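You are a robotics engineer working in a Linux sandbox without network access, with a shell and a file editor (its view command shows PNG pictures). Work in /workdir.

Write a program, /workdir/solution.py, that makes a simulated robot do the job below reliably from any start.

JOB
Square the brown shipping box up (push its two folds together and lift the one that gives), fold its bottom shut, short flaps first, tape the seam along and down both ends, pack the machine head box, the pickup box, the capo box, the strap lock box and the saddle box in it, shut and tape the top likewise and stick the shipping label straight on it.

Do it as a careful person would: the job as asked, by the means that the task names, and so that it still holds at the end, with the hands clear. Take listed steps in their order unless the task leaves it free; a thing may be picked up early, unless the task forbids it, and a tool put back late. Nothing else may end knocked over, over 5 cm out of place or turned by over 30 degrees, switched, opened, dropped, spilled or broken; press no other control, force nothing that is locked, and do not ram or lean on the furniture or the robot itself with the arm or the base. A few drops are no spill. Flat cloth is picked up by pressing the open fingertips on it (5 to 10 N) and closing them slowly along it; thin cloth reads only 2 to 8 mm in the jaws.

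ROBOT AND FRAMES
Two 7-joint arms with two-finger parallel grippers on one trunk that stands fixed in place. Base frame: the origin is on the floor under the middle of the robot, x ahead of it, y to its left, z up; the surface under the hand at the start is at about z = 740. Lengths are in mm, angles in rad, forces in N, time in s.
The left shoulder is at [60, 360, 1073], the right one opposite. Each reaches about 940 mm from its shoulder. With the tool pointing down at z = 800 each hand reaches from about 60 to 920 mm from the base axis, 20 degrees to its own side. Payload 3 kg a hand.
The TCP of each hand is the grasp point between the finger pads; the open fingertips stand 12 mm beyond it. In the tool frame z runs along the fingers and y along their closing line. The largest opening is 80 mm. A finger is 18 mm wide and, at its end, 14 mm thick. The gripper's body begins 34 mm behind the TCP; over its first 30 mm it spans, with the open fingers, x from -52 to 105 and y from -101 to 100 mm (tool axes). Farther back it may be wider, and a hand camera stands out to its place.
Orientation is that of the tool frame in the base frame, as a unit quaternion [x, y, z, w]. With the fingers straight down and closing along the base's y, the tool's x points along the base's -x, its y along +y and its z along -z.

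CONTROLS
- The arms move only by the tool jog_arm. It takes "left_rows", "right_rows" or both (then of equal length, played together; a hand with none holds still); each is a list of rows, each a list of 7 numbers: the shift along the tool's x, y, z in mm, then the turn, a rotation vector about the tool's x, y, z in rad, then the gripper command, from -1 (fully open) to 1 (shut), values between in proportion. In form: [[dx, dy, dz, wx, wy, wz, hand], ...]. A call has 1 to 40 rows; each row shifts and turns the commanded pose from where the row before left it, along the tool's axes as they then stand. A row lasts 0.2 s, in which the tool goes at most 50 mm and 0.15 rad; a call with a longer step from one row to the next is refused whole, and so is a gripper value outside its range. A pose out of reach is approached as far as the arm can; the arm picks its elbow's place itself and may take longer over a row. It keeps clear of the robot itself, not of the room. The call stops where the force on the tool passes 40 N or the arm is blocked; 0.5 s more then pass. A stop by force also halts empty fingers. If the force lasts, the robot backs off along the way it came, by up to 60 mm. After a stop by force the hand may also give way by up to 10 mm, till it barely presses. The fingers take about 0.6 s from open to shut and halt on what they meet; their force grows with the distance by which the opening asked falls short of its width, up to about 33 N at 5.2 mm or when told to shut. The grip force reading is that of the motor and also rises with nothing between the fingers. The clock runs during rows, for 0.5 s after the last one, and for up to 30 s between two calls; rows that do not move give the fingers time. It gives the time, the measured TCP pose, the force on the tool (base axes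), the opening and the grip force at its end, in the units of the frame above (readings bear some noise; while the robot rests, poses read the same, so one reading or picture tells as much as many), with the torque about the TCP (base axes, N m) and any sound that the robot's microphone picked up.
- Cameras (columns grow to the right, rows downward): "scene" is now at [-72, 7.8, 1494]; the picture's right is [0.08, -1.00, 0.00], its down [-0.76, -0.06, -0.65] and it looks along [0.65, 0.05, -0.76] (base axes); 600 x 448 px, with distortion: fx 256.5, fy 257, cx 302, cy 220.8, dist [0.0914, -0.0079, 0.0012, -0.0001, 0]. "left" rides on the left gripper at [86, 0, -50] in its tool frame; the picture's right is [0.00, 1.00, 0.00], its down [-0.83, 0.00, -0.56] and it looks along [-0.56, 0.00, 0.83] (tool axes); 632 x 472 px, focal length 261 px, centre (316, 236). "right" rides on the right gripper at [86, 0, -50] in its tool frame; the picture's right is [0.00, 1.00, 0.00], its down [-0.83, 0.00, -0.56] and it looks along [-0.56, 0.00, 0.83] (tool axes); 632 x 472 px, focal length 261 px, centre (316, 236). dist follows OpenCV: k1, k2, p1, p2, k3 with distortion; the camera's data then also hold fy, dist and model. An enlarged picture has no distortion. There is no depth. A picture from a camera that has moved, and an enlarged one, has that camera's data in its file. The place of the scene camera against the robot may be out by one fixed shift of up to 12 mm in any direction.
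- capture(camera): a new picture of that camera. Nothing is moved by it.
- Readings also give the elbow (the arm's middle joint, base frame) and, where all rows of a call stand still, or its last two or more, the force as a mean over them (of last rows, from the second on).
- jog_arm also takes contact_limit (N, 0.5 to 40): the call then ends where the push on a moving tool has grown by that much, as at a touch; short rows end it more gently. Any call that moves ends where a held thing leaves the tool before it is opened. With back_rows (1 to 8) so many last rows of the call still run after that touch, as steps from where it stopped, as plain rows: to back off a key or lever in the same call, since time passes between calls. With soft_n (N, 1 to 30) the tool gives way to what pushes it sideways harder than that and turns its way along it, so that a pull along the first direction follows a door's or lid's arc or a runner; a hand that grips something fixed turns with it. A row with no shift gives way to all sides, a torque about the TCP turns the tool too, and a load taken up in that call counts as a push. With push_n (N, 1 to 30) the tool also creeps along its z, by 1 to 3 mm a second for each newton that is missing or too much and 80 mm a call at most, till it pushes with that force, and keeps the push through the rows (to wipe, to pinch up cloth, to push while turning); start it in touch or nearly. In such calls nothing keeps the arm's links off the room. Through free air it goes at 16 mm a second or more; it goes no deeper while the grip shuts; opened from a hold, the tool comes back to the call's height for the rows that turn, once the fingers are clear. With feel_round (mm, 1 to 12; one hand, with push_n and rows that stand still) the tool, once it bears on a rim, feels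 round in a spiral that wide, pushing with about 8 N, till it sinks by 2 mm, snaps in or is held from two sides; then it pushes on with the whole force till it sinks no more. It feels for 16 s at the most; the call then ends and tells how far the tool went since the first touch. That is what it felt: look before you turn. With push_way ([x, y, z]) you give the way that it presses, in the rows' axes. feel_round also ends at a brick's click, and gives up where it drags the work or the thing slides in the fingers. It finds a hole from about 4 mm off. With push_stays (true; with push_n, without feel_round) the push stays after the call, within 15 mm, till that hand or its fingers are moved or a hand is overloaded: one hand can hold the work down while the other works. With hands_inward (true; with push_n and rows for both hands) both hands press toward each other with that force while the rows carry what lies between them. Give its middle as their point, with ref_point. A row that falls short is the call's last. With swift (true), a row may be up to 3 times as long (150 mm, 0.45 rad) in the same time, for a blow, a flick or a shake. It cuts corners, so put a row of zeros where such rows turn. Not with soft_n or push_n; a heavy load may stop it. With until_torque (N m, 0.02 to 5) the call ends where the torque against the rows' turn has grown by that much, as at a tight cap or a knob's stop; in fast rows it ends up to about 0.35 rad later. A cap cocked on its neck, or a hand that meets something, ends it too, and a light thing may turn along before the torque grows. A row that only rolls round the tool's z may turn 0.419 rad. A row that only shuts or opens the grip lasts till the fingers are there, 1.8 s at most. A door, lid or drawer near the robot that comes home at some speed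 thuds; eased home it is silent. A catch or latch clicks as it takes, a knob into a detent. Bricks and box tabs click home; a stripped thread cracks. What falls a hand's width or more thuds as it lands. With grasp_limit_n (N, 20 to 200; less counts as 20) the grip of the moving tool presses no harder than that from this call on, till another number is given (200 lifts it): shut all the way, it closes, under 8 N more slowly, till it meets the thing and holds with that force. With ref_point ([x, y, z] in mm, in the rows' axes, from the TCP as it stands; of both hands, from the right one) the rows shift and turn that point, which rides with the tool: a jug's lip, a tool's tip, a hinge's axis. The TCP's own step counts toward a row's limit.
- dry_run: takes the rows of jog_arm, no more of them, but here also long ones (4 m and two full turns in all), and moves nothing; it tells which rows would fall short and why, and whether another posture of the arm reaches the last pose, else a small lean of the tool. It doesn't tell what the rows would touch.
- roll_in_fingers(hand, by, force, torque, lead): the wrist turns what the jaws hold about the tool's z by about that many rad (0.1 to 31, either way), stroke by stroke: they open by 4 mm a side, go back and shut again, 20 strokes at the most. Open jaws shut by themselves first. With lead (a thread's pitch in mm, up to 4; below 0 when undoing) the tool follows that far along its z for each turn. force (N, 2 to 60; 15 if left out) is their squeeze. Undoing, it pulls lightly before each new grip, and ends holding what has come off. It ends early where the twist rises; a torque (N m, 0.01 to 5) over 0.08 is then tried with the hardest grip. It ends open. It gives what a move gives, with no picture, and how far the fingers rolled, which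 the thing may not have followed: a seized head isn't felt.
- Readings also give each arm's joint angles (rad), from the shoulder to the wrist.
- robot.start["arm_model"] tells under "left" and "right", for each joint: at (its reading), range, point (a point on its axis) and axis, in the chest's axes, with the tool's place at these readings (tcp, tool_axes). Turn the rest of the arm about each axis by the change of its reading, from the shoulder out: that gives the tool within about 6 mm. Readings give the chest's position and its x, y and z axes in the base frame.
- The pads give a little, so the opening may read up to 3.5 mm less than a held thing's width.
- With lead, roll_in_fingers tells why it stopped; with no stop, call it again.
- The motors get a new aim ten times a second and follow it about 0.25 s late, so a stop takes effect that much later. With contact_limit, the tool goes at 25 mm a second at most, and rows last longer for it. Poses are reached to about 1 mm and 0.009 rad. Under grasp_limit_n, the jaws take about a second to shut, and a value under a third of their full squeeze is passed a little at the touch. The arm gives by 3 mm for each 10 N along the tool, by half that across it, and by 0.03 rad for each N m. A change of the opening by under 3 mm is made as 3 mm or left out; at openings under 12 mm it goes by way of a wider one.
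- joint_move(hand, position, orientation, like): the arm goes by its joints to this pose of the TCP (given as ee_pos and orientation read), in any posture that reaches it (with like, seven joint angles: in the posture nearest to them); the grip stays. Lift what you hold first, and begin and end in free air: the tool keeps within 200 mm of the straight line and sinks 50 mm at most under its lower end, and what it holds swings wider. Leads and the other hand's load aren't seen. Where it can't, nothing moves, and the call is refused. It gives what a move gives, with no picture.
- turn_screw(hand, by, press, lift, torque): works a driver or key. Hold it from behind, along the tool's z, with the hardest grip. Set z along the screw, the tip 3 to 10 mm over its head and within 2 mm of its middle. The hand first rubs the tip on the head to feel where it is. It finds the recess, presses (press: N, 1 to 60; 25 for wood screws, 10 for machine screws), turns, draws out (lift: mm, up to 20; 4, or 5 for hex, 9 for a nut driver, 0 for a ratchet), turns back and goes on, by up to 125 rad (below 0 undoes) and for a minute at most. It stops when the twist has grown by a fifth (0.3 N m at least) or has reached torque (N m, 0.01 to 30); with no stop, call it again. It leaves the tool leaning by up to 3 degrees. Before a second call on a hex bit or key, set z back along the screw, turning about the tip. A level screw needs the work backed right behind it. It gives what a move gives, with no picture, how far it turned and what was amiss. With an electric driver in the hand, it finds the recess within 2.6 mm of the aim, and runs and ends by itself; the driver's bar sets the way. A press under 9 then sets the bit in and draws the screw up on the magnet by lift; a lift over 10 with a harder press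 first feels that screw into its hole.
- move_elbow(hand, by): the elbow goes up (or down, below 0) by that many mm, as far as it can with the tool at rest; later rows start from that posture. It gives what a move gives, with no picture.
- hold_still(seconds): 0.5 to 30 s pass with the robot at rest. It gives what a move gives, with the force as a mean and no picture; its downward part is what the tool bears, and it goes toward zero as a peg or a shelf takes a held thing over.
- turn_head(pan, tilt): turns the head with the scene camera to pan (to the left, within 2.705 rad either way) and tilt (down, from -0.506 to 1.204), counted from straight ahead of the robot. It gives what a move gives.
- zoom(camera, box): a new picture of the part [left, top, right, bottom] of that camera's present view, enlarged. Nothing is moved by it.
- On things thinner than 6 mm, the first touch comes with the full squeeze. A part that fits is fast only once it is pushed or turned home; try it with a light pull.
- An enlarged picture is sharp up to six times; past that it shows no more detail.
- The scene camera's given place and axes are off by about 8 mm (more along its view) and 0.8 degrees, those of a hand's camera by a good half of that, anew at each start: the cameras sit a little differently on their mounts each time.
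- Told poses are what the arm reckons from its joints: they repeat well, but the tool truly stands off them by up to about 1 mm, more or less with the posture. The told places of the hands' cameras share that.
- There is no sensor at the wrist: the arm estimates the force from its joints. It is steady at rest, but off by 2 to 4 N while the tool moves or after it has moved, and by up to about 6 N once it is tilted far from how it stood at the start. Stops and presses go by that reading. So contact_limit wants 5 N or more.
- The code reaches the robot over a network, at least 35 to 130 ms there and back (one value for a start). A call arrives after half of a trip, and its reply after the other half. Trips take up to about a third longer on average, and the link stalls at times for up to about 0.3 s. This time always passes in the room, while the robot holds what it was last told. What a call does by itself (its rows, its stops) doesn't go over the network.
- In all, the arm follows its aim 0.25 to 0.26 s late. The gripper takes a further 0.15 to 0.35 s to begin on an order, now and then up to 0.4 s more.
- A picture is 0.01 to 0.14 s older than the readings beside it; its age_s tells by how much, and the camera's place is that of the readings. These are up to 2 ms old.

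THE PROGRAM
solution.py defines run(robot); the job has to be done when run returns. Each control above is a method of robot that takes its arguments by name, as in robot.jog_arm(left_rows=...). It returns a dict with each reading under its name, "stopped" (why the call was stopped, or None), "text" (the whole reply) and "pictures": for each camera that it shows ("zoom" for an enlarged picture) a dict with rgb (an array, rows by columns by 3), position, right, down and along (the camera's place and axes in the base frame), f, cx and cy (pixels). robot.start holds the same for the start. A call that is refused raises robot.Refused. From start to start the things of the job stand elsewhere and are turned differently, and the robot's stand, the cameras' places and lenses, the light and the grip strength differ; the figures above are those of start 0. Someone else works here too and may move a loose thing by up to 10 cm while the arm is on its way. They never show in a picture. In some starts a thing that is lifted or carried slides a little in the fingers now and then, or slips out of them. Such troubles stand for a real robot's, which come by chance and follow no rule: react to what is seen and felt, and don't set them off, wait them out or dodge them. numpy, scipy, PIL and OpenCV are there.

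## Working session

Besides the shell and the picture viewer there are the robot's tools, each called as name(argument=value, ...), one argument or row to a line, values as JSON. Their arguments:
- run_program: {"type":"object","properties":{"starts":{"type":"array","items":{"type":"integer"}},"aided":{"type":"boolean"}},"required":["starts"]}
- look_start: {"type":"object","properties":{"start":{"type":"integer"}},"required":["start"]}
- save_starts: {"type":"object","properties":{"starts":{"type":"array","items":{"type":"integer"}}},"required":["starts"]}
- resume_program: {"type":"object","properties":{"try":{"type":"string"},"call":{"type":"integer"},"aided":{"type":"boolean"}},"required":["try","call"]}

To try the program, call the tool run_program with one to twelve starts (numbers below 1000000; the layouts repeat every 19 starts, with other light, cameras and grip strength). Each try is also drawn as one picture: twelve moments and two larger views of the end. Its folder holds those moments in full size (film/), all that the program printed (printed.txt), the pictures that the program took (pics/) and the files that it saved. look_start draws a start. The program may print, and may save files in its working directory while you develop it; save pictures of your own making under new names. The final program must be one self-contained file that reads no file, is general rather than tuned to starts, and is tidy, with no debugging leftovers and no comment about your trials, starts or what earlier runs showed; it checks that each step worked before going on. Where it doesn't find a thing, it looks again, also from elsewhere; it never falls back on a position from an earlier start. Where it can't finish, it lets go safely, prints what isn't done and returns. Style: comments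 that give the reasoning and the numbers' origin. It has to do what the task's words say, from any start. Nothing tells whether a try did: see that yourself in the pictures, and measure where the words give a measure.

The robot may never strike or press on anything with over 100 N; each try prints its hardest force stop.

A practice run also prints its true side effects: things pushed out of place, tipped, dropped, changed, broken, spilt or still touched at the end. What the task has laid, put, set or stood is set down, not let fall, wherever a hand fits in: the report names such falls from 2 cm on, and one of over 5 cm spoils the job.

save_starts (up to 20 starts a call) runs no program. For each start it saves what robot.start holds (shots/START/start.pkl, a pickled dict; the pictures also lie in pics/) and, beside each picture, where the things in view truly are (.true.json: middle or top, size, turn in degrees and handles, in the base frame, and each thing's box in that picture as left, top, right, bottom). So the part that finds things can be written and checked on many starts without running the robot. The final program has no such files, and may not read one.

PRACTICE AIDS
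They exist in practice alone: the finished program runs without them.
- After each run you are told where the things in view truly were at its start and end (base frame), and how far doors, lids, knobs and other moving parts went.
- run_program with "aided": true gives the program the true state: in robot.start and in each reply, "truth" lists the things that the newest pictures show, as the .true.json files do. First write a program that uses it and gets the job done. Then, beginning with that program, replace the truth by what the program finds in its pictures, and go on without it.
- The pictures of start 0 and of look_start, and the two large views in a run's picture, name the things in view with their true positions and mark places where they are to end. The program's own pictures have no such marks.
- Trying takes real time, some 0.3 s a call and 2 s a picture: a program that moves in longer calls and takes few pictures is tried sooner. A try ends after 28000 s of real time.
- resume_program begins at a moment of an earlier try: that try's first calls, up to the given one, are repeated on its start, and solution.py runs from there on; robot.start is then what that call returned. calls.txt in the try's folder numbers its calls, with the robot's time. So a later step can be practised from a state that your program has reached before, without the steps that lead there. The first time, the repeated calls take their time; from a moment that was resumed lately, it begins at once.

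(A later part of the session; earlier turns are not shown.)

```bash
cd /workdir && cat src/a_geom.py src/d_things.py
```

```text
"""Erect a shipping carton, tape it, pack five small boxes in it, close it and label it.

Lengths are in mm and angles in degrees, except joint angles and the robot's rows (rad).
A pose is a pair (position, rotation matrix) in the base frame.
"""
import math

import cv2
import numpy as np
from scipy.optimize import least_squares
from scipy.spatial.transform import Rotation

X, Y, Z = np.eye(3)
HANDS = ("left", "right")
ORIGIN = (np.zeros(3), np.eye(3))
TABLE = 740.0   # the bench's top, as the task gives it


class Failed(Exception):
    """A step did not work out; the text says what was seen or felt."""


# ---------------------------------------------------------------- geometry

def unit(v):
    v = np.asarray(v, float)
    return v / np.linalg.norm(v)


def sin(deg):
    return math.sin(math.radians(deg))


def cos(deg):
    return math.cos(math.radians(deg))


def wrap(deg, period=360.0):
    return (deg + period / 2) % period - period / 2


def heading(v):
    return math.degrees(math.atan2(v[1], v[0]))


def slope(deg):
    """The direction that rises by deg from x."""
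    return np.array([cos(deg), 0.0, sin(deg)])


def rot(axis, deg):
    return Rotation.from_rotvec(unit(axis) * math.radians(deg)).as_matrix()


def frame(z, x):
    """The rotation whose z axis is z and whose x axis comes nearest to x."""
    z = unit(z)
    x = unit(np.asarray(x, float) - z * np.dot(x, z))
    return np.column_stack([x, np.cross(z, x), z])


def turn_between(R0, R1):
    """The turn from R0 to R1 as a rotation vector in R0's axes (rad)."""
    return Rotation.from_matrix(R0.T @ R1).as_rotvec()


def compose(a, b):
    return a[0] + a[1] @ b[0], a[1] @ b[1]


def inverse(a):
    return -a[1].T @ a[0], a[1].T


def place(pose, points):
    """Points given in a pose's frame, in the base frame."""
    return np.asarray(points, float) @ pose[1].T + pose[0]


def local(pose, points):
    return (np.asarray(points, float) - pose[0]) @ pose[1]


def spot(point, yaw=0.0):
    """An upright pose."""
    return np.asarray(point, float), rot(Z, yaw)


class Afresh(dict):
    """A phase that the left arm goes to by its joints, in whatever posture suits the phases after it."""


def within(base, phases):
    """A plan given in the frame base, in the base frame. A plan is a list of phases {hand: poses}."""
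    return [type(phase)({hand: [compose(base, pose) for pose in poses] for hand, poses in phase.items()})
            for phase in phases]


def chain(phases):
    """A plan as one path for each of its hands; a hand waits through the phases without it."""
    paths = {}
    for hand in HANDS:
        own = [phase[hand] for phase in phases if hand in phase]
        for phase in phases if own else []:
            path = paths.setdefault(hand, [])
            path += phase.get(hand) or (path[-1:] or own[0][:1]) * len(next(iter(phase.values())))
    return paths


def apart(a, b):
    """How far two poses are from each other, in mm and in degrees."""
    return np.linalg.norm(a[0] - b[0]), math.degrees(np.linalg.norm(turn_between(a[1], b[1])))


def shifted(pose, by):
    return pose[0] + by, pose[1]


def tool_at(point, R, feature):
    """The tool pose that brings a point of the hand (tool axes) to a point of the room."""
    return np.asarray(point, float) - R @ np.asarray(feature, float), R


def between(a, b, share):
    turn = Rotation.from_rotvec(turn_between(a[1], b[1]) * share).as_matrix()
    return a[0] + (b[0] - a[0]) * share, a[1] @ turn


def densify(paths, step, turn, last=None):
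    """Cuts the legs of equally long paths into pieces of at most step mm (last, on the last leg) and turn rad.

    Returns the poses after each piece, and for each the index of the waypoint it leads to.
    """
    out, legs = {hand: [] for hand in paths}, []
    count = len(next(iter(paths.values())))
    for k in range(1, count):
        n = max(max(np.linalg.norm(p[k][0] - p[k - 1][0]) / (last if last and k == count - 1 else step),
                    np.linalg.norm(turn_between(p[k - 1][1], p[k][1])) / turn) for p in paths.values())
        n = max(1, math.ceil(n - 1e-6))
        legs += [k] * n
        for hand, p in paths.items():
            out[hand] += [between(p[k - 1], p[k], (i + 1) / n) for i in range(n)]
    return out, legs


def steps(a, b, size):
    """Values from a to b, both included, at most size apart."""
    return np.linspace(a, b, max(1, math.ceil(abs(b - a) / size)) + 1)


def grid(middle, reach, size=20):
    """Points at one height round a middle, at most size apart."""
    return np.array([middle + [x, y, 0] for x in steps(-reach, reach, size) for y in steps(-reach, reach, size)])



# ---------------------------------------------------------------- the things and their measures

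# The carton, measured in close pictures. Its creases lie on the inner faces. Its frame stands on the
# bench under its middle, x along the seam. The short flaps' creases are one board lower than the long ones'.
BOARD, FLAP, WALL = 3.6, 86.0, 101.0
HALF_LONG, HALF_SHORT = 115.0, 86.0
BOTTOM_RIM = FLAP + WALL   # height of the long flaps' creases while it stands bottom up, on its top flaps
TOP_RIM = BOARD + WALL     # and once it stands on its shut bottom
# Fold angles of the two short and the two long flaps at one end: upright, taped down, and sprung back.
OPEN, SHUT, AJAR = (0, 0, 0, 0), (90, 90, 90, 90), (87, 87, 42, 42)
FLAT = 2.4                 # the angle between its walls as it lies at first
CARTON, TAPE_GUN, SHIPPING_LABEL, LEAFLET, BENCH = "carton", "tape gun", "label", "leaflet", "bench"

# The blue mat on the bench, about its middle. A wall runs along its left edge and one along its back,
# a wooden rim along its front, and loose guitar parts lie to its right.
MAT_HALF = np.array([384.0, 495.0])
MAT = [Solid((0, 0, -0.1), (*MAT_HALF, 0.1), "mat"),
       Solid((-MAT_HALF[0] - 100, 0, -1), (100, 700, 0.5), "brown", vague=True),
       Solid((0, MAT_HALF[1] + 18, 150), (MAT_HALF[0], 10, 150), "white", vague=True),
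       Solid((MAT_HALF[0] + 50, 0, 500), (50, 900, 500)), Solid((0, -MAT_HALF[1] - 245, 25), (MAT_HALF[0], 200, 25))]

# The small boxes in the order of the task: length, width, height and colour.
GOODS = {"machine head box": (110, 50, 38, "green"), "pickup box": (96, 48, 36, "blue"),
         "capo box": (90, 40, 28, "red"), "strap lock box": (70, 42, 30, "yellow"),
         "saddle box": (80, 44, 25, "purple")}

# The tape gun lies on its side. Its frame: the middle of the roller, x from the handle to the nose, z up.
ROLLER, GUN_HALF = 12.0, 29.0
BLADE = np.array([-10.5, 25.5, 0.0])
GUN = [Solid((-105.5, 59.5, 0), (54, 54, 24), "orange brown", round=True),
       Solid((-105.5, 59.5, 0), (38, 38, 24.5), "red", round=True),
       Solid((-229.5, 33, 0), (64.3, 9.7, 14.5), "red"),
       Solid((0, 0, 0), (ROLLER, ROLLER, 25), "black", round=True, vague=True),
       Solid((-85, 30, -22), (85, 35, 7))]

# The label lies on its feeder. Its frame: its middle, x from the end that juts out to the other one.
# It bends at every quarter of its length; the first bend is at the feeder's edge.
LABEL_HALF, STRIP, FEEDER_HEIGHT = np.array([57.0, 46.0]), 28.5, 75.0
LABEL = [Solid((0, 0, 0), (*LABEL_HALF, 0.2), "white"),
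         Solid((30, 0, -FEEDER_HEIGHT / 2 - 1), (53.5, 59, FEEDER_HEIGHT / 2 - 1), "black")]

# The leaflet is an A3 board that leans back on a prop. Its frame: the middle of its foot, y to the back.
LEAFLET_LEAN = 27.0
LEAFLET_BOARD = [Solid(rot(X, -LEAFLET_LEAN) @ [0, 2, 148.5], (210, 2, 148.5), "white", rot(X, -LEAFLET_LEAN)),
                 Solid(rot(X, -LEAFLET_LEAN) @ [0, 20, 165], (218, 28, 140), None, rot(X, -LEAFLET_LEAN))]


def goods_solids(name):
    length, width, height, colour = GOODS[name]
    return [Solid((0, 0, height / 2), (length / 2, width / 2, height / 2), colour + " white")]


def carton_solids(shear=90.0, upper=OPEN, lower=OPEN):
    """The carton's twelve boards about its middle, z along its walls; shear is the angle between those."""
    across = rot(Z, shear) @ X
    solids = []
    for along, half, to_wall, high, kind in ((across, HALF_SHORT, HALF_LONG * X, WALL / 2 - BOARD, 0),
                                             (X, HALF_LONG, HALF_SHORT * across, WALL / 2, 1)):
        for k, side in enumerate((-1, 1), 2 * kind):
            out = np.cross(Z, along) * side * (1 if kind else -1)
            middle = side * to_wall
            solids.append(Solid(middle + BOARD / 2 * out, (half, BOARD / 2, high), "brown", frame(Z, along)))
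            for end, angle in ((1, upper[k]), (-1, lower[k])):
                way = end * cos(angle) * Z - sin(angle) * out
                face = cos(angle) * out + end * sin(angle) * Z
                solids.append(Solid(middle + end * high * Z + FLAP / 2 * way + BOARD / 2 * face,
                                    (half - BOARD, BOARD / 2, FLAP / 2), "brown", frame(way, along)))
    return solids


def moved(solids, pose):
    return [Solid(place(pose, s.pose[0]), s.half, s.colour, pose[1] @ s.pose[1], s.round, s.vague) for s in solids]


def lying_carton(shear):
    """The carton on a long wall. The frame is under the left fold's middle, x towards the right fold."""
    middle = np.array([HALF_LONG + HALF_SHORT * cos(shear), 0, BOARD + HALF_SHORT * sin(shear)])
    solids = moved(carton_solids(shear), (middle, rot(X, 90)))
    for solid in solids[3:9]:   # the two lower walls, with their flaps, lie in the upper ones' black shadow
        solid.vague = shear < 12
    return solids


def standing_carton(rim, shear=90.0, upper=OPEN):
    """The carton on one end: on its open top flaps, or on its shut bottom."""
    return moved(carton_solids(shear, upper, OPEN if rim == BOTTOM_RIM else SHUT), spot((rim - WALL / 2) * Z))


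# What is sought on the bench, the large things first, and at which headings. The flat carton lies
# with its folds to the left and the right; a small box is the same when turned half round.
THINGS = {CARTON: (lying_carton(FLAT), steps(-135, -45, 5)), LEAFLET: (LEAFLET_BOARD, steps(-135, -45, 5)),
          TAPE_GUN: (GUN, steps(-180, 174, 6)), SHIPPING_LABEL: (LABEL, steps(-180, 170, 10)),
          **{name: (goods_solids(name), steps(0, 170, 10)) for name in GOODS}}
```

```bash
cd /workdir && cat src/b_arm.py
```

```text
# ---------------------------------------------------------------- the arms' model and posture planning

# The hand in tool axes. The fingertips are 12 beyond the TCP and 18 wide; the body is a bar of
# 38 x 200; a block sits on its -x side, and the camera on a stalk on its +x side.
TIP, FINGER_HALF_WIDTH, FINGER_THICK = 12.0, 9.0, 14.0
HAND_BALLS = ([(0, y, z, 25) for y in (-80, -48, -16, 16, 48, 80) for z in (-57, -86)]
              + [(-36, 0, -56, 22), (-36, 0, -76, 22), (93, 0, -64, 21), (58, 0, -79, 12)])
JOINT_MARGIN = 0.12   # rad; nearer to a limit the controller leaves the least-motion rule
ARM_GAP = 15.0        # what the arms are to keep from the room and from each other


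class Arm:
    """Kinematics of one arm for many postures at once, and its shape as a set of balls."""

    def __init__(self, model, chest):
        self.at = np.array(model["at"])
        self.low, self.high = np.array(model["range"]).T
        self.points = np.array(model["point"]) + chest
        self.axes = np.array([unit(a) for a in model["axis"]])
        self.tool = (np.array(model["tcp"]) + chest,
                     Rotation.from_matrix(np.array(model["tool_axes"]).T).as_matrix())
        self.cross = np.array([np.cross(np.eye(3), a) for a in self.axes])
        shoulder, upper, elbow, wrist = self.points[[0, 2, 3, 4]]
        fore = self.axes[4] * np.sign(self.axes[4] @ (wrist - elbow))
        links = [(0, shoulder - 150 * Z, 75), (0, shoulder - 270 * Z, 90),
                 (1, shoulder + 0.45 * (upper - shoulder), 65), (2, shoulder + 0.8 * (upper - shoulder), 65),
                 (3, wrist - 300 * fore, 65), (4, wrist - 215 * fore, 62), (5, wrist, 51),
                 (5, place(self.tool, [0, 0, -232]), 52), (5, place(self.tool, [0, 0, -185]), 50),
                 (6, place(self.tool, [0, 0, -135]), 47)]
        for side in (-1, 1):   # the joints' drums, and the forearm's bridge, taken on both sides
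            links += [(1, shoulder + 70 * side * self.axes[1], 66), (2, elbow + 55 * side * self.axes[3], 60),
                      (4, wrist - 125 * fore + 60 * side * self.axes[5], 48),
                      (4, wrist + 70 * side * self.axes[5], 51), (6, place(self.tool, [0, 68 * side, -130]), 26)]
        self.links = sorted(links, key=lambda ball: ball[0])
        self.opening = 80.0
        self.load = []   # balls (x, y, z, radius in tool axes) round what the hand holds

    def frames(self, Q):
        """Each link's motion from the model's posture, as turns (n, 7, 3, 3) and shifts (n, 7, 3)."""
        angle = (Q - self.at)[..., None, None]
        own = np.eye(3) + np.sin(angle) * self.cross + (1 - np.cos(angle)) * (self.cross @ self.cross)
        own_shift = self.points - np.einsum("njab,jb->nja", own, self.points)
        turns, shifts = own.copy(), own_shift.copy()
        for j in range(1, 7):
            turns[:, j] = turns[:, j - 1] @ own[:, j]
            shifts[:, j] = shifts[:, j - 1] + np.einsum("nab,nb->na", turns[:, j - 1], own_shift[:, j])
        return turns, shifts

    def pose(self, q):
        turns, shifts = self.frames(np.asarray(q)[None])
        return compose((shifts[0, 6], turns[0, 6]), self.tool)

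    def step_to(self, Q, pose, damping=1e-5):
        """One least-motion step of the postures Q towards a pose; also how far off they were."""
        turns, shifts = self.frames(Q)
        p, R = turns[:, 6] @ self.tool[0] + shifts[:, 6], turns[:, 6] @ self.tool[1]
        axes = np.einsum("njab,jb->nja", turns, self.axes)
        points = np.einsum("njab,jb->nja", turns, self.points) + shifts
        Jt = np.concatenate([np.cross(axes, p[:, None] - points) / 1000, axes], axis=2)
        error = np.hstack([(pose[0] - p) / 1000, Rotation.from_matrix(pose[1] @ R.transpose(0, 2, 1)).as_rotvec()])
        dq = (Jt @ np.linalg.solve(Jt.transpose(0, 2, 1) @ Jt + damping * np.eye(6), error[..., None]))[..., 0]
        dq *= np.minimum(1, 0.5 / (np.abs(dq).max(axis=1, keepdims=True) + 1e-9))
        return Q + dq, np.linalg.norm(error, axis=1)

    def postures(self, pose, near, rng):
        """A spread of postures that reach a pose: random ones drawn to it, then their neighbours."""
        Q = np.vstack([near, near + rng.normal(0, 0.5, (30, 7)), rng.uniform(self.low, self.high, (220, 7))])
        for rounds in (35, 12):
            for _ in range(rounds):
                Q, off = self.step_to(np.clip(Q, self.low + JOINT_MARGIN, self.high - JOINT_MARGIN), pose, 1e-3)
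            Q = Q[off < 2e-3]
            Q = Q[~np.tril(np.abs(Q[:, None] - Q).max(axis=2) < 0.1, -1).any(axis=1)]
            if rounds == 12 or not len(Q):
                return Q
            Q = np.vstack([Q] + [Q + rng.normal(0, 0.35, Q.shape) for _ in range(4)])

    def follow(self, Q, poses):
        """The postures (n, t, 7) in which the controller would take the tool through the poses.

        Also gives each one's reserve: under 0 it meets a joint's limit or a singular posture.
        """
        track, reserve = [], np.full(len(Q), 9.0)
        for pose in poses:
            before = Q
            for _ in range(3):
                Q, off = self.step_to(Q, pose)
            margin = np.minimum(Q - self.low, self.high - Q).min(axis=1)
            reserve = np.minimum.reduce([reserve, margin / JOINT_MARGIN - 1, (2e-3 - off) * 2e3,
                                         (0.42 - np.abs(Q - before).max(axis=1)) * 8, (Q[:, 3] - 0.6) * 4])
            track.append(Q)
        return np.stack(track, axis=1), reserve

    def balls(self, Q, loaded=True):
        """Centres (n, k, 3), radii and link numbers of the balls; 7 is the hand, 8 its fingers and load."""
        fingers = [(0, side * (self.opening / 2 + out), z, radius)
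                   for side in (-1, 1) for out, z, radius in ((7, 2, 11), (12, -20, 14))]
        rows = (self.links + [(7, place(self.tool, b[:3]), b[3]) for b in HAND_BALLS]
                + [(8, place(self.tool, b[:3]), b[3]) for b in fingers + self.load * loaded])
        link = np.array([row[0] for row in rows])
        turns, shifts = self.frames(Q)
        own = np.minimum(link, 6)
        centres = np.einsum("nkab,kb->nka", turns[:, own], np.array([row[1] for row in rows])) + shifts[:, own]
        return centres, np.array([row[2] for row in rows], float), link


def ball_gap(a, ra, b, rb):
    """The least gap between two sets of balls, for each of n moments."""
    square = ((a * a).sum(-1)[:, :, None] + (b * b).sum(-1)[:, None] - 2 * a @ b.transpose(0, 2, 1))
    return (np.sqrt(np.maximum(square, 0)) - ra[:, None] - rb).min(axis=(1, 2))


CORNERS = np.array([(i, j, k) for i in (-1, 1) for j in (-1, 1) for k in (-1, 1)], float)


class Solid:
    """A part of a thing: a block, or with round=True a cylinder about its z. Sizes are halves.

    A vague part helps to find the thing by its colour, but its outline is not measured.
    """

    def __init__(self, centre, half, colour=None, turn=np.eye(3), round=False, vague=False):
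        self.pose, self.half = (np.asarray(centre, float), turn), np.asarray(half, float)
        self.colour, self.round, self.vague = colour, round, vague or not colour
        self.corners = place(self.pose, CORNERS * self.half)

    def gaps(self, points):
        out = np.abs(local(self.pose, points))
        if self.round:
            out = np.stack([np.hypot(out[..., 0], out[..., 1]), out[..., 2]], axis=-1) - self.half[1:]
        else:
            out = out - self.half
        return np.linalg.norm(np.maximum(out, 0), axis=-1) + np.minimum(out.max(-1), 0)

    def hits(self, eye, rays):
        """How far along rays from the eye it is met; infinite where it is missed."""
        eye, rays = local(self.pose, eye), rays @ self.pose[1] + 1e-12
        faces = np.stack([-self.half - eye, self.half - eye])[:, None] / rays
        near, far = faces.min(axis=0).max(axis=1), faces.max(axis=0).min(axis=1)
        if self.round:
            square = (rays[:, :2] ** 2).sum(axis=1)
            middle = -rays[:, :2] @ eye[:2] / square
            chord = np.sqrt(np.maximum(middle ** 2 + (self.half[0] ** 2 - eye[:2] @ eye[:2]) / square, 0))
            near, far = np.maximum(near, middle - chord), np.minimum(far, middle + chord)
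        return np.where((near < far) & (near > 0), near, np.inf)

    def edges(self, spacing):
        """Points along its edges in its own frame, and the edges' directions there."""
        if self.round:
            angles = steps(0, 360, math.degrees(spacing / self.half[0]))[1:]
            rows = [(np.array([cos(a), sin(a), end]) * self.half, (-sin(a), cos(a), 0))
                    for a in angles for end in (-1, 1)]
        else:
            counts = np.round(2 * self.half / spacing).astype(int)
            rows = [(np.insert(corner, axis, (2 * i + 1) / n - 1) * self.half, np.eye(3)[axis])
                    for axis, n in enumerate(counts) for i in range(n) for corner in CORNERS[:4, 1:]]
        return np.array(rows).reshape(-1, 2, 3).transpose(1, 0, 2)


def corners(pose, solids):
    return place(pose, np.vstack([solid.corners for solid in solids]))


class Room:
    """What the arms must keep clear of: the bench's top, the wall at the left, and the things."""

    def __init__(self):
        self.wall = (np.array([0.0, 520.0, 0.0]), -Y)   # a point and the normal; cautious until it is seen
        self.front = (np.array([450.0, 0.0, 0.0]), X)   # the bench's near edge, likewise
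        self.things = {}                               # name: (pose, solids)

    def bound(self, mat, half):
        self.wall = (place(mat, (half[1] + 8) * Y), -mat[1][:, 1])
        self.front = (place(mat, -(half[0] + 15) * X), mat[1][:, 0])

    def gaps(self, centres, radii, skip=()):
        """How far balls are from all that; beyond 100 it does not matter."""
        gap = (centres - self.wall[0]) @ self.wall[1]
        if "bench" not in skip:
            gap = np.minimum(gap, centres[..., 2] - TABLE)
        for name, (pose, solids) in self.things.items():
            if name not in skip:
                points, hull = local(pose, centres), corners(ORIGIN, solids)
                near = np.all((points > hull.min(axis=0) - 100) & (points < hull.max(axis=0) + 100), axis=-1)
                if near.any():
                    gap[near] = np.minimum.reduce([gap[near]] + [solid.gaps(points[near]) for solid in solids])
        return gap - radii

    def space(self, pose, half, skip):
        """How far a footprint of that half length and width would be from the things; under 0 if off the bench."""
        points = place(pose, [(x, y, 20) for x in steps(-half[0], half[0], 25) for y in steps(-half[1], half[1], 25)])
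        inside = ((points - self.front[0]) @ self.front[1]).min()
        return self.gaps(points, 0, ["bench", *skip]).min() if inside > 0 else inside


class Planner:
    """Picks postures for tool paths, and finds free ways from one posture to another."""

    def __init__(self, start, room):
        chest = np.array(start["chest position"])
        self.arms = {hand: Arm(start["arm_model"][hand], chest) for hand in HANDS}
        self.room = room
        self.rng = np.random.default_rng(0)

    def clearance(self, hand, Q, touch=None):
        """How far the postures Q keep from the room and from the arm's own base and upper arm.

        With touch (names of things) the hand is at work on them, along a path that the step
        itself lays out: the hand is not held off those things, nor the fingers off the bench.
        """
        centres, radii, link = self.arms[hand].balls(Q)

        def from_room(links, skip=()):
            mine = np.isin(link, links)
            return self.room.gaps(centres[:, mine], radii[mine], skip).min(axis=1)

        def from_own(links, others):
            mine, theirs = np.isin(link, links), np.isin(link, others)
            return ball_gap(centres[:, mine], radii[mine], centres[:, theirs], radii[theirs])

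        gaps = [from_own([5, 6, 7, 8], [0, 1]), from_own([7, 8], [2, 3])]
        if touch is None:
            return np.minimum.reduce(gaps + [from_room(range(2, 9))])
        # At work the places of hand and wrist are known exactly, and the hand's balls are generous by a few mm.
        near = np.minimum.reduce([from_room([4, 5, 6]) - 5, from_room([7], touch), from_room([8], [*touch, "bench"])])
        return np.minimum.reduce(gaps + [from_room([2, 3]), from_room([4, 5, 6], touch), ARM_GAP + 2 * near])

    def shape(self, hand, Q, at_work=False):
        """An arm's balls as (centres, radii); at work the hands may come nearer to each other, as to the room."""
        centres, radii, link = self.arms[hand].balls(Q)
        return centres, radii - at_work * ARM_GAP / 2 * (link >= 7)

    def mutual(self, left, right):
        return ball_gap(*self.shape("left", left), *self.shape("right", right))

    def guard(self, hand, now, poses):
        """Refuses a move that would take the arm's links into the wall or the bench.

        At a joint's limit the controller swings the elbow in a way that cannot be foreseen.
        """
        arm = self.arms[hand]
        track = np.vstack([now, arm.follow(now[None], poses)[0][0]])
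        margins = np.minimum(track - arm.low, arm.high - track).min(axis=1)
        if margins.min() < min(0.02, margins[0] - 0.01):
            raise Failed(f"the {hand} arm would meet a joint's limit")
        centres, radii, link = arm.balls(track)
        links = (link >= 2) & (link < 7)
        gaps = self.room.gaps(centres[:, links], radii[links], self.room.things).min(axis=1)
        if gaps.min() < min(0, gaps[0] - 2):
            raise Failed(f"the {hand} arm would touch the wall or the bench")

    def tracks(self, hand, poses, now, touch, stay=False):
        """The usable ways to play the poses as (worth, reserve, track), best first; with stay, from now alone."""
        arm = self.arms[hand]
        Q = now[None] if stay else arm.postures(poses[0], now, self.rng)
        tracks, reserve = arm.follow(Q, poses) if len(Q) else (Q, np.zeros(0))
        tracks, reserve = tracks[reserve > -0.5], reserve[reserve > -0.5]
        if not len(tracks):
            return []
        room = self.clearance(hand, tracks.reshape(-1, 7), touch).reshape(len(tracks), -1).min(axis=1)
        reserve = np.minimum(np.minimum(reserve, room / ARM_GAP - 1), 1.5)
        worth = reserve - 0.08 * np.abs(tracks[:, 0] - now).sum(axis=1)
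        return [(worth[i], reserve[i], tracks[i]) for i in np.argsort(-worth) if reserve[i] > -0.5][:40]

    def choose(self, phases, now, touch, stay=()):
        """The postures in which to begin a plan: (reserve, {hand: posture}), or (-9, None)."""
        dense, legs = densify({hand: [p[0]] + p for hand, p in chain(phases).items()}, 30, 0.12)
        firsts = np.cumsum([1] + [len(next(iter(phase.values()))) for phase in phases])
        cuts = [firsts[k] for k, phase in enumerate(phases) if k and isinstance(phase, Afresh)]
        spans = [slice(a, b) for a, b in zip([0, *(np.searchsorted(legs, cuts, "right") - 1)],
                                             [*np.searchsorted(legs, cuts), len(legs)])]

        def options(hand, span):
            found = [(9, 9, np.tile(now[hand], (span.stop - span.start, 1)))]
            if hand in dense:
                found = self.tracks(hand, dense[hand][span], now[hand], touch, hand in stay and span.start == 0)
            return [(*option, self.shape(hand, option[2], True)) for option in found]

        rights = options("right", slice(0, len(legs)))
        lefts = [options("left", span) for span in spans if rights]
        best = (-99, -9, None)
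        for worth_r, spare_r, right, (centres, radii) in rights:
            partners = []
            for span, choices in zip(spans, lefts):
                partners.append((-99, -9, None))
                for worth_l, spare_l, left, shape in choices:
                    if min(worth_l, worth_r) > max(best[0], partners[-1][0]):
                        spare = min(spare_l, spare_r, ball_gap(*shape, centres[span], radii).min() / ARM_GAP - 1)
                        worth = spare + min(worth_l - spare_l, worth_r - spare_r)
                        if spare > -0.5 and worth > partners[-1][0]:
                            partners[-1] = (worth, spare, left[0])
            worth, spare = (min(partner[k] for partner in partners) for k in (0, 1))
            if worth > best[0]:
                best = (worth, spare, {"left": partners[0][2], "right": right[0]})
        return best[1:]

    def way(self, hand, now, goal, direct=True):
        """Joint waypoints from the present posture to the goal, clear of everything, or None."""
        arm, other = self.arms[hand], now["left" if hand == "right" else "right"]

        def gaps(Q):
            pair = (Q, other[None]) if hand == "left" else (other[None], Q)
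            return np.minimum(self.clearance(hand, Q), self.mutual(*pair))

        ends = np.array([now[hand], goal])
        end_gaps = gaps(ends) - 3

        def free(a, b):
            # Near its ends the way may be as tight as they are; elsewhere it keeps a wide berth.
            Q = np.linspace(a, b, 2 + int(np.abs(b - a).sum() / 0.06))
            need = (end_gaps + 40 * np.abs(Q[:, None] - ends).max(axis=2)).min(axis=1)
            return bool(np.all(gaps(Q) >= np.minimum(need, 2 * ARM_GAP)))

        if direct and free(*ends):
            return [goal]
        trees = [([ends[0]], [-1]), ([ends[1]], [-1])]
        for k in range(2500):   # two trees of free postures grow until they see each other
            (nodes, parents), (far_nodes, far_parents) = trees[k % 2], trees[1 - k % 2]
            aim = ends[0] + (ends[1] - ends[0]) * self.rng.random() + self.rng.normal(0, 0.4 + k / 1500, 7)
            aim = np.clip(aim, arm.low + JOINT_MARGIN, arm.high - JOINT_MARGIN)
            i = int(np.argmin(np.linalg.norm(np.array(nodes) - aim, axis=1)))
            new = nodes[i] + (aim - nodes[i]) * min(1, 0.8 / np.linalg.norm(aim - nodes[i]))
            if not free(nodes[i], new):
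                continue
            nodes.append(new)
            parents.append(i)
            j = int(np.argmin(np.linalg.norm(np.array(far_nodes) - new, axis=1)))
            if free(new, far_nodes[j]):
                halves = [self.branch(nodes, parents, len(nodes) - 1), self.branch(far_nodes, far_parents, j)]
                chain = halves[k % 2][::-1] + halves[1 - k % 2]
                short, i = [], 0
                while i < len(chain) - 1:
                    i = next(j for j in range(len(chain) - 1 - (i == 0), i, -1)
                             if j == i + 1 or free(chain[i], chain[j]))
                    short.append(chain[i])
                return short
        return None

    @staticmethod
    def branch(nodes, parents, i):
        chain = []
        while i >= 0:
            chain.append(nodes[i])
            i = parents[i]
        return chain
```

```bash
cd /workdir && cat src/c_rig.py src/h_run.py; cat dev/vis.py dev/data.py dev/survey_rec.py; cat /tmp/a.py
```

```text
# ---------------------------------------------------------------- driving the robot

ROW_STEP, ROW_TURN = 45.0, 0.14   # a little under the limits of a row
GENTLY = 3.5                      # the step at which a hand lands; at 12 the arm's swing alone strikes with 40 N
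PARKED = {"left": np.array([0.1, -1.1, 0.0, 2.65, 0.0, 1.55, 0.1]),
          "right": np.array([-0.5, -1.1, 0.0, 2.65, 0.0, 1.55, -0.5])}


class Rig:
    """Moves the hands along poses in the base frame and keeps the latest readings."""

    def __init__(self, robot):
        self.robot, self.reply = robot, robot.start
        self.room = Room()
        self.planner = Planner(robot.start, self.room)
        # Rows count from the commanded pose, which under load is not the measured one.
        self.aim = {hand: self.pose(hand) for hand in HANDS}
        self.jaws = {hand: self.opening(hand) for hand in HANDS}
        self.heard = ""   # the sounds since a step last began to listen

    def pose(self, hand):
        return (np.array(self.reply[hand + "_ee_pos"], float),
                Rotation.from_quat(self.reply[hand + "_orientation"]).as_matrix())

    def force(self, hand):
        return np.array(self.reply[hand + "_contact_force"], float)

    def opening(self, hand):
        return float(self.reply[hand + "_grip_width"])

    def joints(self):
        return {hand: np.array(self.reply[hand + "_joint angles"], float) for hand in HANDS}

    def play(self, rows, **options):
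        """Plays rows {hand: rows}, 40 to a call; returns why it stopped, or None."""
        for i in range(0, len(next(iter(rows.values()))), 40):
            self.reply = self.robot.jog_arm(**{hand + "_rows": r[i:i + 40] for hand, r in rows.items()}, **options)
            self.heard += self.reply.get("heard", "")
            if self.reply["stopped"]:
                break
        return self.reply["stopped"]

    def move(self, paths, step=ROW_STEP, turn=ROW_TURN, last=None, jaws=None, may_stop=False, **options):
        """Takes the hands through waypoints {hand: poses}, opened to jaws {hand: mm}.

        step and turn are the most for one row, which lasts 0.2 s; last is the step on the last leg.
        """
        self.jaws.update(jaws or {})
        dense, _ = densify({hand: [self.aim[hand]] + p for hand, p in paths.items()}, step, turn, last)
        rows = {}
        for hand, poses in dense.items():
            self.planner.guard(hand, self.joints()[hand], poses)
            grip = float(np.clip(1 - self.jaws[hand] / 40, -1, 1))
            rows[hand] = [[*map(float, a[1].T @ (b[0] - a[0])), *map(float, turn_between(a[1], b[1])), grip]
                          for a, b in zip([self.aim[hand]] + poses, poses)]
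        stopped = self.play(rows, **options)
        for hand, poses in dense.items():
            off = np.linalg.norm(poses[-1][0] - self.pose(hand)[0])
            askew = np.linalg.norm(turn_between(poses[-1][1], self.pose(hand)[1]))
            if not stopped and (off > 20 or askew > 0.15):   # more than the arm gives under 40 N
                stopped = f"the {hand} hand fell short by {off:.0f} mm and {askew:.2f} rad"
        for hand, poses in dense.items():
            self.aim[hand] = self.pose(hand) if stopped else poses[-1]
            self.planner.arms[hand].opening = self.opening(hand)
        if stopped and not may_stop:
            raise Failed(stopped)
        return stopped

    def grip(self, jaws, **options):
        """Sets the openings {hand: mm} with the tools at rest, and waits for the fingers."""
        self.move({hand: [self.aim[hand]] * 3 for hand in jaws}, jaws=jaws, may_stop=True, **options)

    def take(self, widths, squeeze=200):
        """Shuts the hands on things {hand: width}; tells whether each holds something that wide."""
        self.grip({hand: 0 for hand in widths}, grasp_limit_n=squeeze)
        return all(self.holds(hand, width) for hand, width in widths.items())

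    def holds(self, hand, width):
        # The pads give by up to 3.5 mm; empty jaws read nothing.
        return max(width - 5, 0.6) < self.opening(hand) < width + 4

    def press(self, hand, way, force, most):
        """Edges a hand along a way until it pushes with that force; returns how far it went.

        The force is estimated from the joints and is only steady at rest, with an offset that depends
        on the last move. So it is read between steps, against its value after the first of them.
        """
        start, gone, idle = self.aim[hand], 1.5, None
        while gone <= most:
            self.move({hand: [shifted(start, gone * way)] * 2})
            idle = self.force(hand) if idle is None else idle
            missing = force - (idle - self.force(hand)) @ way
            if missing < 0.1 * force:
                return gone
            gone += float(np.clip(0.35 * missing, 1.5, 3.0))   # the arm gives by 0.3 mm or more for each N
        raise Failed(f"the {hand} hand met nothing to press on")

    def leg(self, hand, q, pose=None, splits=2):
        """One joint move to the posture q; a move that the robot refuses is tried in halves."""
        p, R = pose or self.planner.arms[hand].pose(q)
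        try:
            self.reply = self.robot.joint_move(hand=hand, position=p.tolist(), like=q.tolist(),
                                               orientation=Rotation.from_matrix(R).as_quat().tolist())
        except self.robot.Refused:
            return (splits > 0 and self.leg(hand, (self.joints()[hand] + q) / 2, None, splits - 1)
                    and self.leg(hand, q, pose, splits - 1))
        self.aim[hand] = self.pose(hand) if self.reply["stopped"] else (p, R)
        if self.reply["stopped"]:
            raise Failed(self.reply["stopped"])
        return True

    def swing(self, hand, goal, pose):
        """Goes by the joints, through free air, into the posture goal, which reaches pose."""
        for attempt in range(5):
            way = self.planner.way(hand, self.joints(), goal, direct=attempt == 0)
            if way is None:
                break
            chain = [self.joints()[hand]]
            for q in way:   # short legs, so that the robot's own way is the one that was checked
                chain += list(np.linspace(chain[-1], q, 2 + int(np.abs(q - chain[-1])[:6].max() / 1.0))[1:])
            if all(self.leg(hand, q, pose if q is chain[-1] else None) for q in chain[1:]):
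                return
        raise Failed(f"no free way for the {hand} arm")

    def park(self, hand):
        """Folds an idle arm back over its own base, out of the other's way and the head camera's."""
        if np.abs(self.joints()[hand] - PARKED[hand]).max() > 0.25:
            self.swing(hand, PARKED[hand], self.planner.arms[hand].pose(PARKED[hand]))

    def select(self, plans, jaws, touch=(), stay=(), ample=0.3):
        """Of the plans {key: phases}, the first that has room to spare, else the roomiest: (reserve, key, postures).

        jaws are the openings that the plans begin with. Hands in stay keep their posture; an arm that
        has no part in a plan is taken as parked.
        """
        best = (-9, None, None)
        for key, phases in plans.items():
            now = {hand: q if hand in stay or hand in chain(phases) else PARKED[hand]
                   for hand, q in self.joints().items()}
            for hand in HANDS:
                self.planner.arms[hand].opening = jaws.get(hand, self.opening(hand))
            start = {**{hand: poses[:1] for hand, poses in phases[0].items()},
                     **{hand: [self.aim[hand]] for hand in stay if hand in chain(phases)}}
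            spare, postures = self.planner.choose([start, dict(phases[0]), *phases[1:]], now, touch, stay)
            if spare > best[0]:
                best = (spare, key, postures)
            if spare > ample:
                break
        for hand in HANDS:
            self.planner.arms[hand].opening = self.opening(hand)
        return best

    def ready(self, plans, jaws, touch=(), stay=()):
        """Brings the hands to the start of the best plan, in postures that serve for all of it; returns its key."""
        _, key, postures = self.select(plans, jaws, touch, stay)
        if postures is None:
            raise Failed("no posture of the arms serves for the move")
        for hand in HANDS:
            if hand not in stay and hand not in chain(plans[key]):
                self.park(hand)
        first, now = plans[key][0], self.joints()
        hands = [hand for hand in HANDS if hand in first and hand not in stay]
        if (self.planner.mutual(postures["left"][None], now["right"][None])
                < self.planner.mutual(now["left"][None], postures["right"][None])):
            hands.reverse()   # the arm whose goal is not in the other's way goes first
        for hand in hands:
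            self.swing(hand, postures[hand], first[hand][0])
        change = {hand: width for hand, width in jaws.items()
                  if hand in hands and abs(width - self.jaws[hand]) > 1}
        if change:
            self.grip(change)
        return key


def run(robot):
    job = Job(robot)
    for what, step, *arguments in job.steps():
        step(*arguments)
"""offline vision tools"""
import sys, glob, os
os.environ['OMP_NUM_THREADS'] = os.environ['OPENBLAS_NUM_THREADS'] = '1'
sys.path.insert(0, '/workdir/dev')
for f in sorted(glob.glob('/workdir/src/*.py')) + ['/workdir/dev/world.py']: exec(compile(open(f).read(), f, 'exec'))
import data
START0 = pickle.load(open('/workdir/shots/0/start.pkl', 'rb'))
ARMS = {h: Arm(START0['arm_model'][h], np.array(START0['chest position'])) for h in HANDS}
def balls_of(r, camera):
    C, R = [], []
    for h in HANDS:
        ARMS[h].opening = r[h + '_grip_width']; c, rad, link = ARMS[h].balls(np.array(r[h + '_joint angles'])[None]); k = (link == 8) if h == camera else link >= 0
        C.append(c[0][k]); R.append(rad[k])
    return np.column_stack([np.vstack(C), np.concatenate(R)])
def mat_tint(rgb):
    c = tints(cv2.GaussianBlur(rgb.astype(np.float32), (0, 0), 1.5)); return np.median(c[c[..., 0] < np.percentile(c[..., 0], 25)], axis=0)
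def survey_views(s):
    errors = {c: Unknown([0] * 6, e) for c, e in CAMERA_ERRORS.items()}; out = []; last = None; mats = {}
    for name, r in data.load(s):
        if 'left_joint angles' in r: last = r
        for c, p in r['pictures'].items():
            if name == 'jog_arm' or c == 'scene': continue
            out.append(('scene' if c == 'zoom' else c, p, last))
    for c in errors:
        own = [p for k, p, _ in out if k == c]
        if own: mats[c] = mat_tint(own[1 if c == 'scene' else 0]['rgb'])
    views = [View(p, errors[c], mats[c], balls_of(r, c)) for c, p, r in out]
    for v, (c, p, r) in zip(views, out): v.camera = c; v.raw = p['rgb']
    return views, errors
def overlay(view, things, names=None, scale=1, reach=4):
    im = cv2.resize(view.raw[:, :, ::-1], None, fx=scale, fy=scale, interpolation=cv2.INTER_CUBIC).copy()
    placed = {n: moved(s, p) for n, (p, s) in things.items()}
    for n in names or placed:
        if all(s.vague for s in placed[n]): continue
        others = [s for k, ss in placed.items() if k != n for s in ss if s.colour]
        part, own, px, nr, sc = view.outline(placed[n], others, np.clip(np.ptp(corners(ORIGIN, placed[n]), axis=0).max() / 25, 6, 30))
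        for col in {placed[n][k].colour for k in part}:
            k = np.array([placed[n][j].colour == col for j in part]); off, clear = view.steps_along(col, px[k], nr[k], np.clip(reach / sc[k], 3, 60))
            for p, d, o, c in zip(px[k], nr[k], off, clear):
                a = tuple(((p + 0.5) * scale * 16 - 8).astype(int)); b = tuple(((p + o * d + 0.5) * scale * 16 - 8).astype(int))
                if c: cv2.line(im, a, b, (255, 255, 0), 1, cv2.LINE_AA, 4)
                cv2.circle(im, a, 16, (0, 255, 0) if c else (255, 0, 255), -1, cv2.LINE_AA, 4)
    return im
def sheet(tiles, cols, out='/tmp/m.png'):
    h, w = max(t.shape[0] for t in tiles), max(t.shape[1] for t in tiles)
    tiles = [np.pad(t, ((0, h - t.shape[0]), (0, w - t.shape[1]), (0, 0))) for t in tiles] + [np.zeros((h, w, 3), np.uint8)] * (-len(tiles) % cols)
    cv2.imwrite(out, np.vstack([np.hstack(tiles[i:i + cols]) for i in range(0, len(tiles), cols)]))
def off(a, b, period=360):
    d = local(a, b[0]); return '%5.1f %5.1f %4.1f' % (d[0], d[1], wrap(heading(b[1][:, 0]) - heading(a[1][:, 0]), period))
def calibrated(s):
    views, errors = survey_views(s); room = Room(); fill_room(room, s % 19); things = room.things
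    models = [Model(n, p, (lambda s=s: s)) for n, (p, s) in things.items() if n not in (LEAFLET, CARTON)] + [Model(CARTON, things[CARTON][0], lambda: lying_carton(FLAT))]
    fit(views[1:], models[-1:], things, (30, 15, 8), errors.values()); fit(views[1:], models, things, (8, 4, 3), errors.values())
    return views, errors, things
def ortho(view, z=TABLE, S=0.7, box=(150, 1250, -750, 750)):
    xs = np.arange(box[1], box[0], -1 / S); ys = np.arange(box[3], box[2], -1 / S); P = np.stack(np.broadcast_arrays(xs[:, None], ys[None], z), -1)
    im = view.read(view.raw[:, :, ::-1].copy(), view.pixels(P))
    for x in range(200, box[1], 100): r = int((box[1] - x) * S); im[r, ::3] = 255; cv2.putText(im, str(x), (0, r), 0, 0.4, (0, 255, 255))
    for y in range(-700, box[3], 100): c = int((box[3] - y) * S); im[::3, c] = 255; cv2.putText(im, str(y), (c, 10), 0, 0.4, (0, 255, 255))
    return im
class Canned:
    """a rig that plays the recorded survey pictures"""
    def __init__(s, start, order=(0, 2)):
        s.recs = []; last = None
        for name, r in data.load(start):
            if 'left_joint angles' in r: last = r
            for c, p in r['pictures'].items():
                if name != 'jog_arm' and c != 'scene': s.recs.append(('scene' if c == 'zoom' else c, p, last))
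        by = lambda c: [r for r in s.recs if r[0] == c]
        s.queue = {'scene': by('scene')[1:], **{h: [by(h)[min(k, len(by(h)) - 1)] for k in order] for h in HANDS}}
        s.room = Room(); s.robot = s; s.start = START0; s.planner = s; s.arms = ARMS; s.r = s.recs[0][2]
    def pose(s, h): return (np.array(START0[h + '_ee_pos']), Rotation.from_quat(START0[h + '_orientation']).as_matrix())
    def joints(s): return {h: np.array(s.r[h + '_joint angles']) for h in HANDS}
    def park(s, h): pass
    def ready(s, *a, **k): pass
    def picture(s, camera, points):
        c, p, s.r = s.queue[camera].pop(0); return p
PAL = dict(mat=(200, 170, 120), brown=(60, 110, 160), orange=(0, 140, 255), yellow=(0, 255, 255), red=(0, 0, 255), green=(0, 200, 0), blue=(255, 0, 0), purple=(200, 0, 160), white=(255, 255, 255), grey=(128, 128, 128), black=(0, 0, 0))
def classes(v): return sum(v.maps[c][..., None] * np.array(PAL[c]) for c in COLOURS).astype(np.uint8)
"""survey dataset: SURVEYS[start] = run folder; load(start) -> list of (name, reply); truth(start)"""
import glob, pickle, cv2, numpy as np, re
SURVEYS = {int(re.search(r'start(\d+)', d).group(1)): d for d in sorted(glob.glob('/workdir/runs/07[678]_start*'))}
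def unpack(r):
    if isinstance(r, str): return r
    return dict(r, pictures={c: dict(p, rgb=cv2.imdecode(np.frombuffer(p['rgb'], np.uint8), 1)) for c, p in r.get('pictures', {}).items()})
def load(start, pics=True):
    out = []
    with open(SURVEYS[start] + '/log.pkl', 'rb') as f:
        while True:
            try: n, name, r = pickle.load(f)
            except EOFError: return out
            if not isinstance(r, str): out.append((name, unpack(r) if pics else r))
def truth(start):
    T = {}
    for name, r in load(start, False):
        for t in r.get('truth', []): T.setdefault(t['name'], t)
    return T
def viewing(hand, mount, point, yaw, distance, tilt):
    R = rot(Z, yaw) @ rot(Y, 34 - tilt) @ frame(-Z, -X)
    camera = R @ mount[1]
    return [{hand: [compose((point - distance * camera[:, 2], camera), inverse(mount))]}]
def run(robot):
    job, _ = make(robot); rig = job.rig; sight = job.sight; print(os.getcwd(), LAYOUT); fill_room(rig.room, LAYOUT); rob = rig.robot
    for h in HANDS: rig.park(h)
    rob.capture(camera='scene'); rob.zoom(camera='scene', box=[0, 0, 600, 448])
    sight.picture('scene', [(x, y, TABLE) for x in (350, 950) for y in (-420, 520)])
    for n in (CARTON, TAPE_GUN): sight.picture('scene', corners(*job.things[n]))
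    middle = place(job.where(CARTON), (201, 0, 0))
    for hand, sign in (('left', 1), ('right', -1)):
        for yaw, distance in ((-90 * sign, 380), (0, 300), (90 * sign, 340)):
            try:
                key = rig.ready({(d, t): viewing(hand, sight.mounts[hand], middle, yaw + d, distance, t) for t in (25, 35, 15) for d in (0, 20, -20, 40, -40)}, {hand: 80})
                rob.capture(camera=hand)
            except Failed as e: say('FAILED', hand, yaw, e)
    rig.park('right')
exec(open('/workdir/dev/vis.py').read())
for s in eval(sys.argv[1]):
    t0 = time.time(); rig = Canned(s); sight = Sight(rig); sight.picture = rig.picture
    try: sight.survey()
    except Failed as e: print(s, 'FAILED', e); continue
    room = Room(); fill_room(room, s % 19); out = []
    for m in sight.models:
        if m.name in (BENCH, LEAFLET): out.append('%s %d %d %.1f (%.2f)' % (m.name[:4], *m.pose()[0][:2], heading(m.pose()[1][:, 0]), m.share())); continue
        c = corners(ORIGIN, m.solids()).mean(0); t = room.things[m.name][0]
        out.append('%s %.1f %.1f (%.2f)' % (m.name[:4], np.linalg.norm((place(m.pose(), c) - place(t, c))[:2]), abs(wrap(heading(m.pose()[1][:, 0]) - heading(t[1][:, 0]), 180 if m.name in GOODS else 360)), m.share()))
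    print(s, ' '.join(out), [n for n in THINGS if n not in sight.things] or '', '%.0fs' % (time.time() - t0), flush=True)
```

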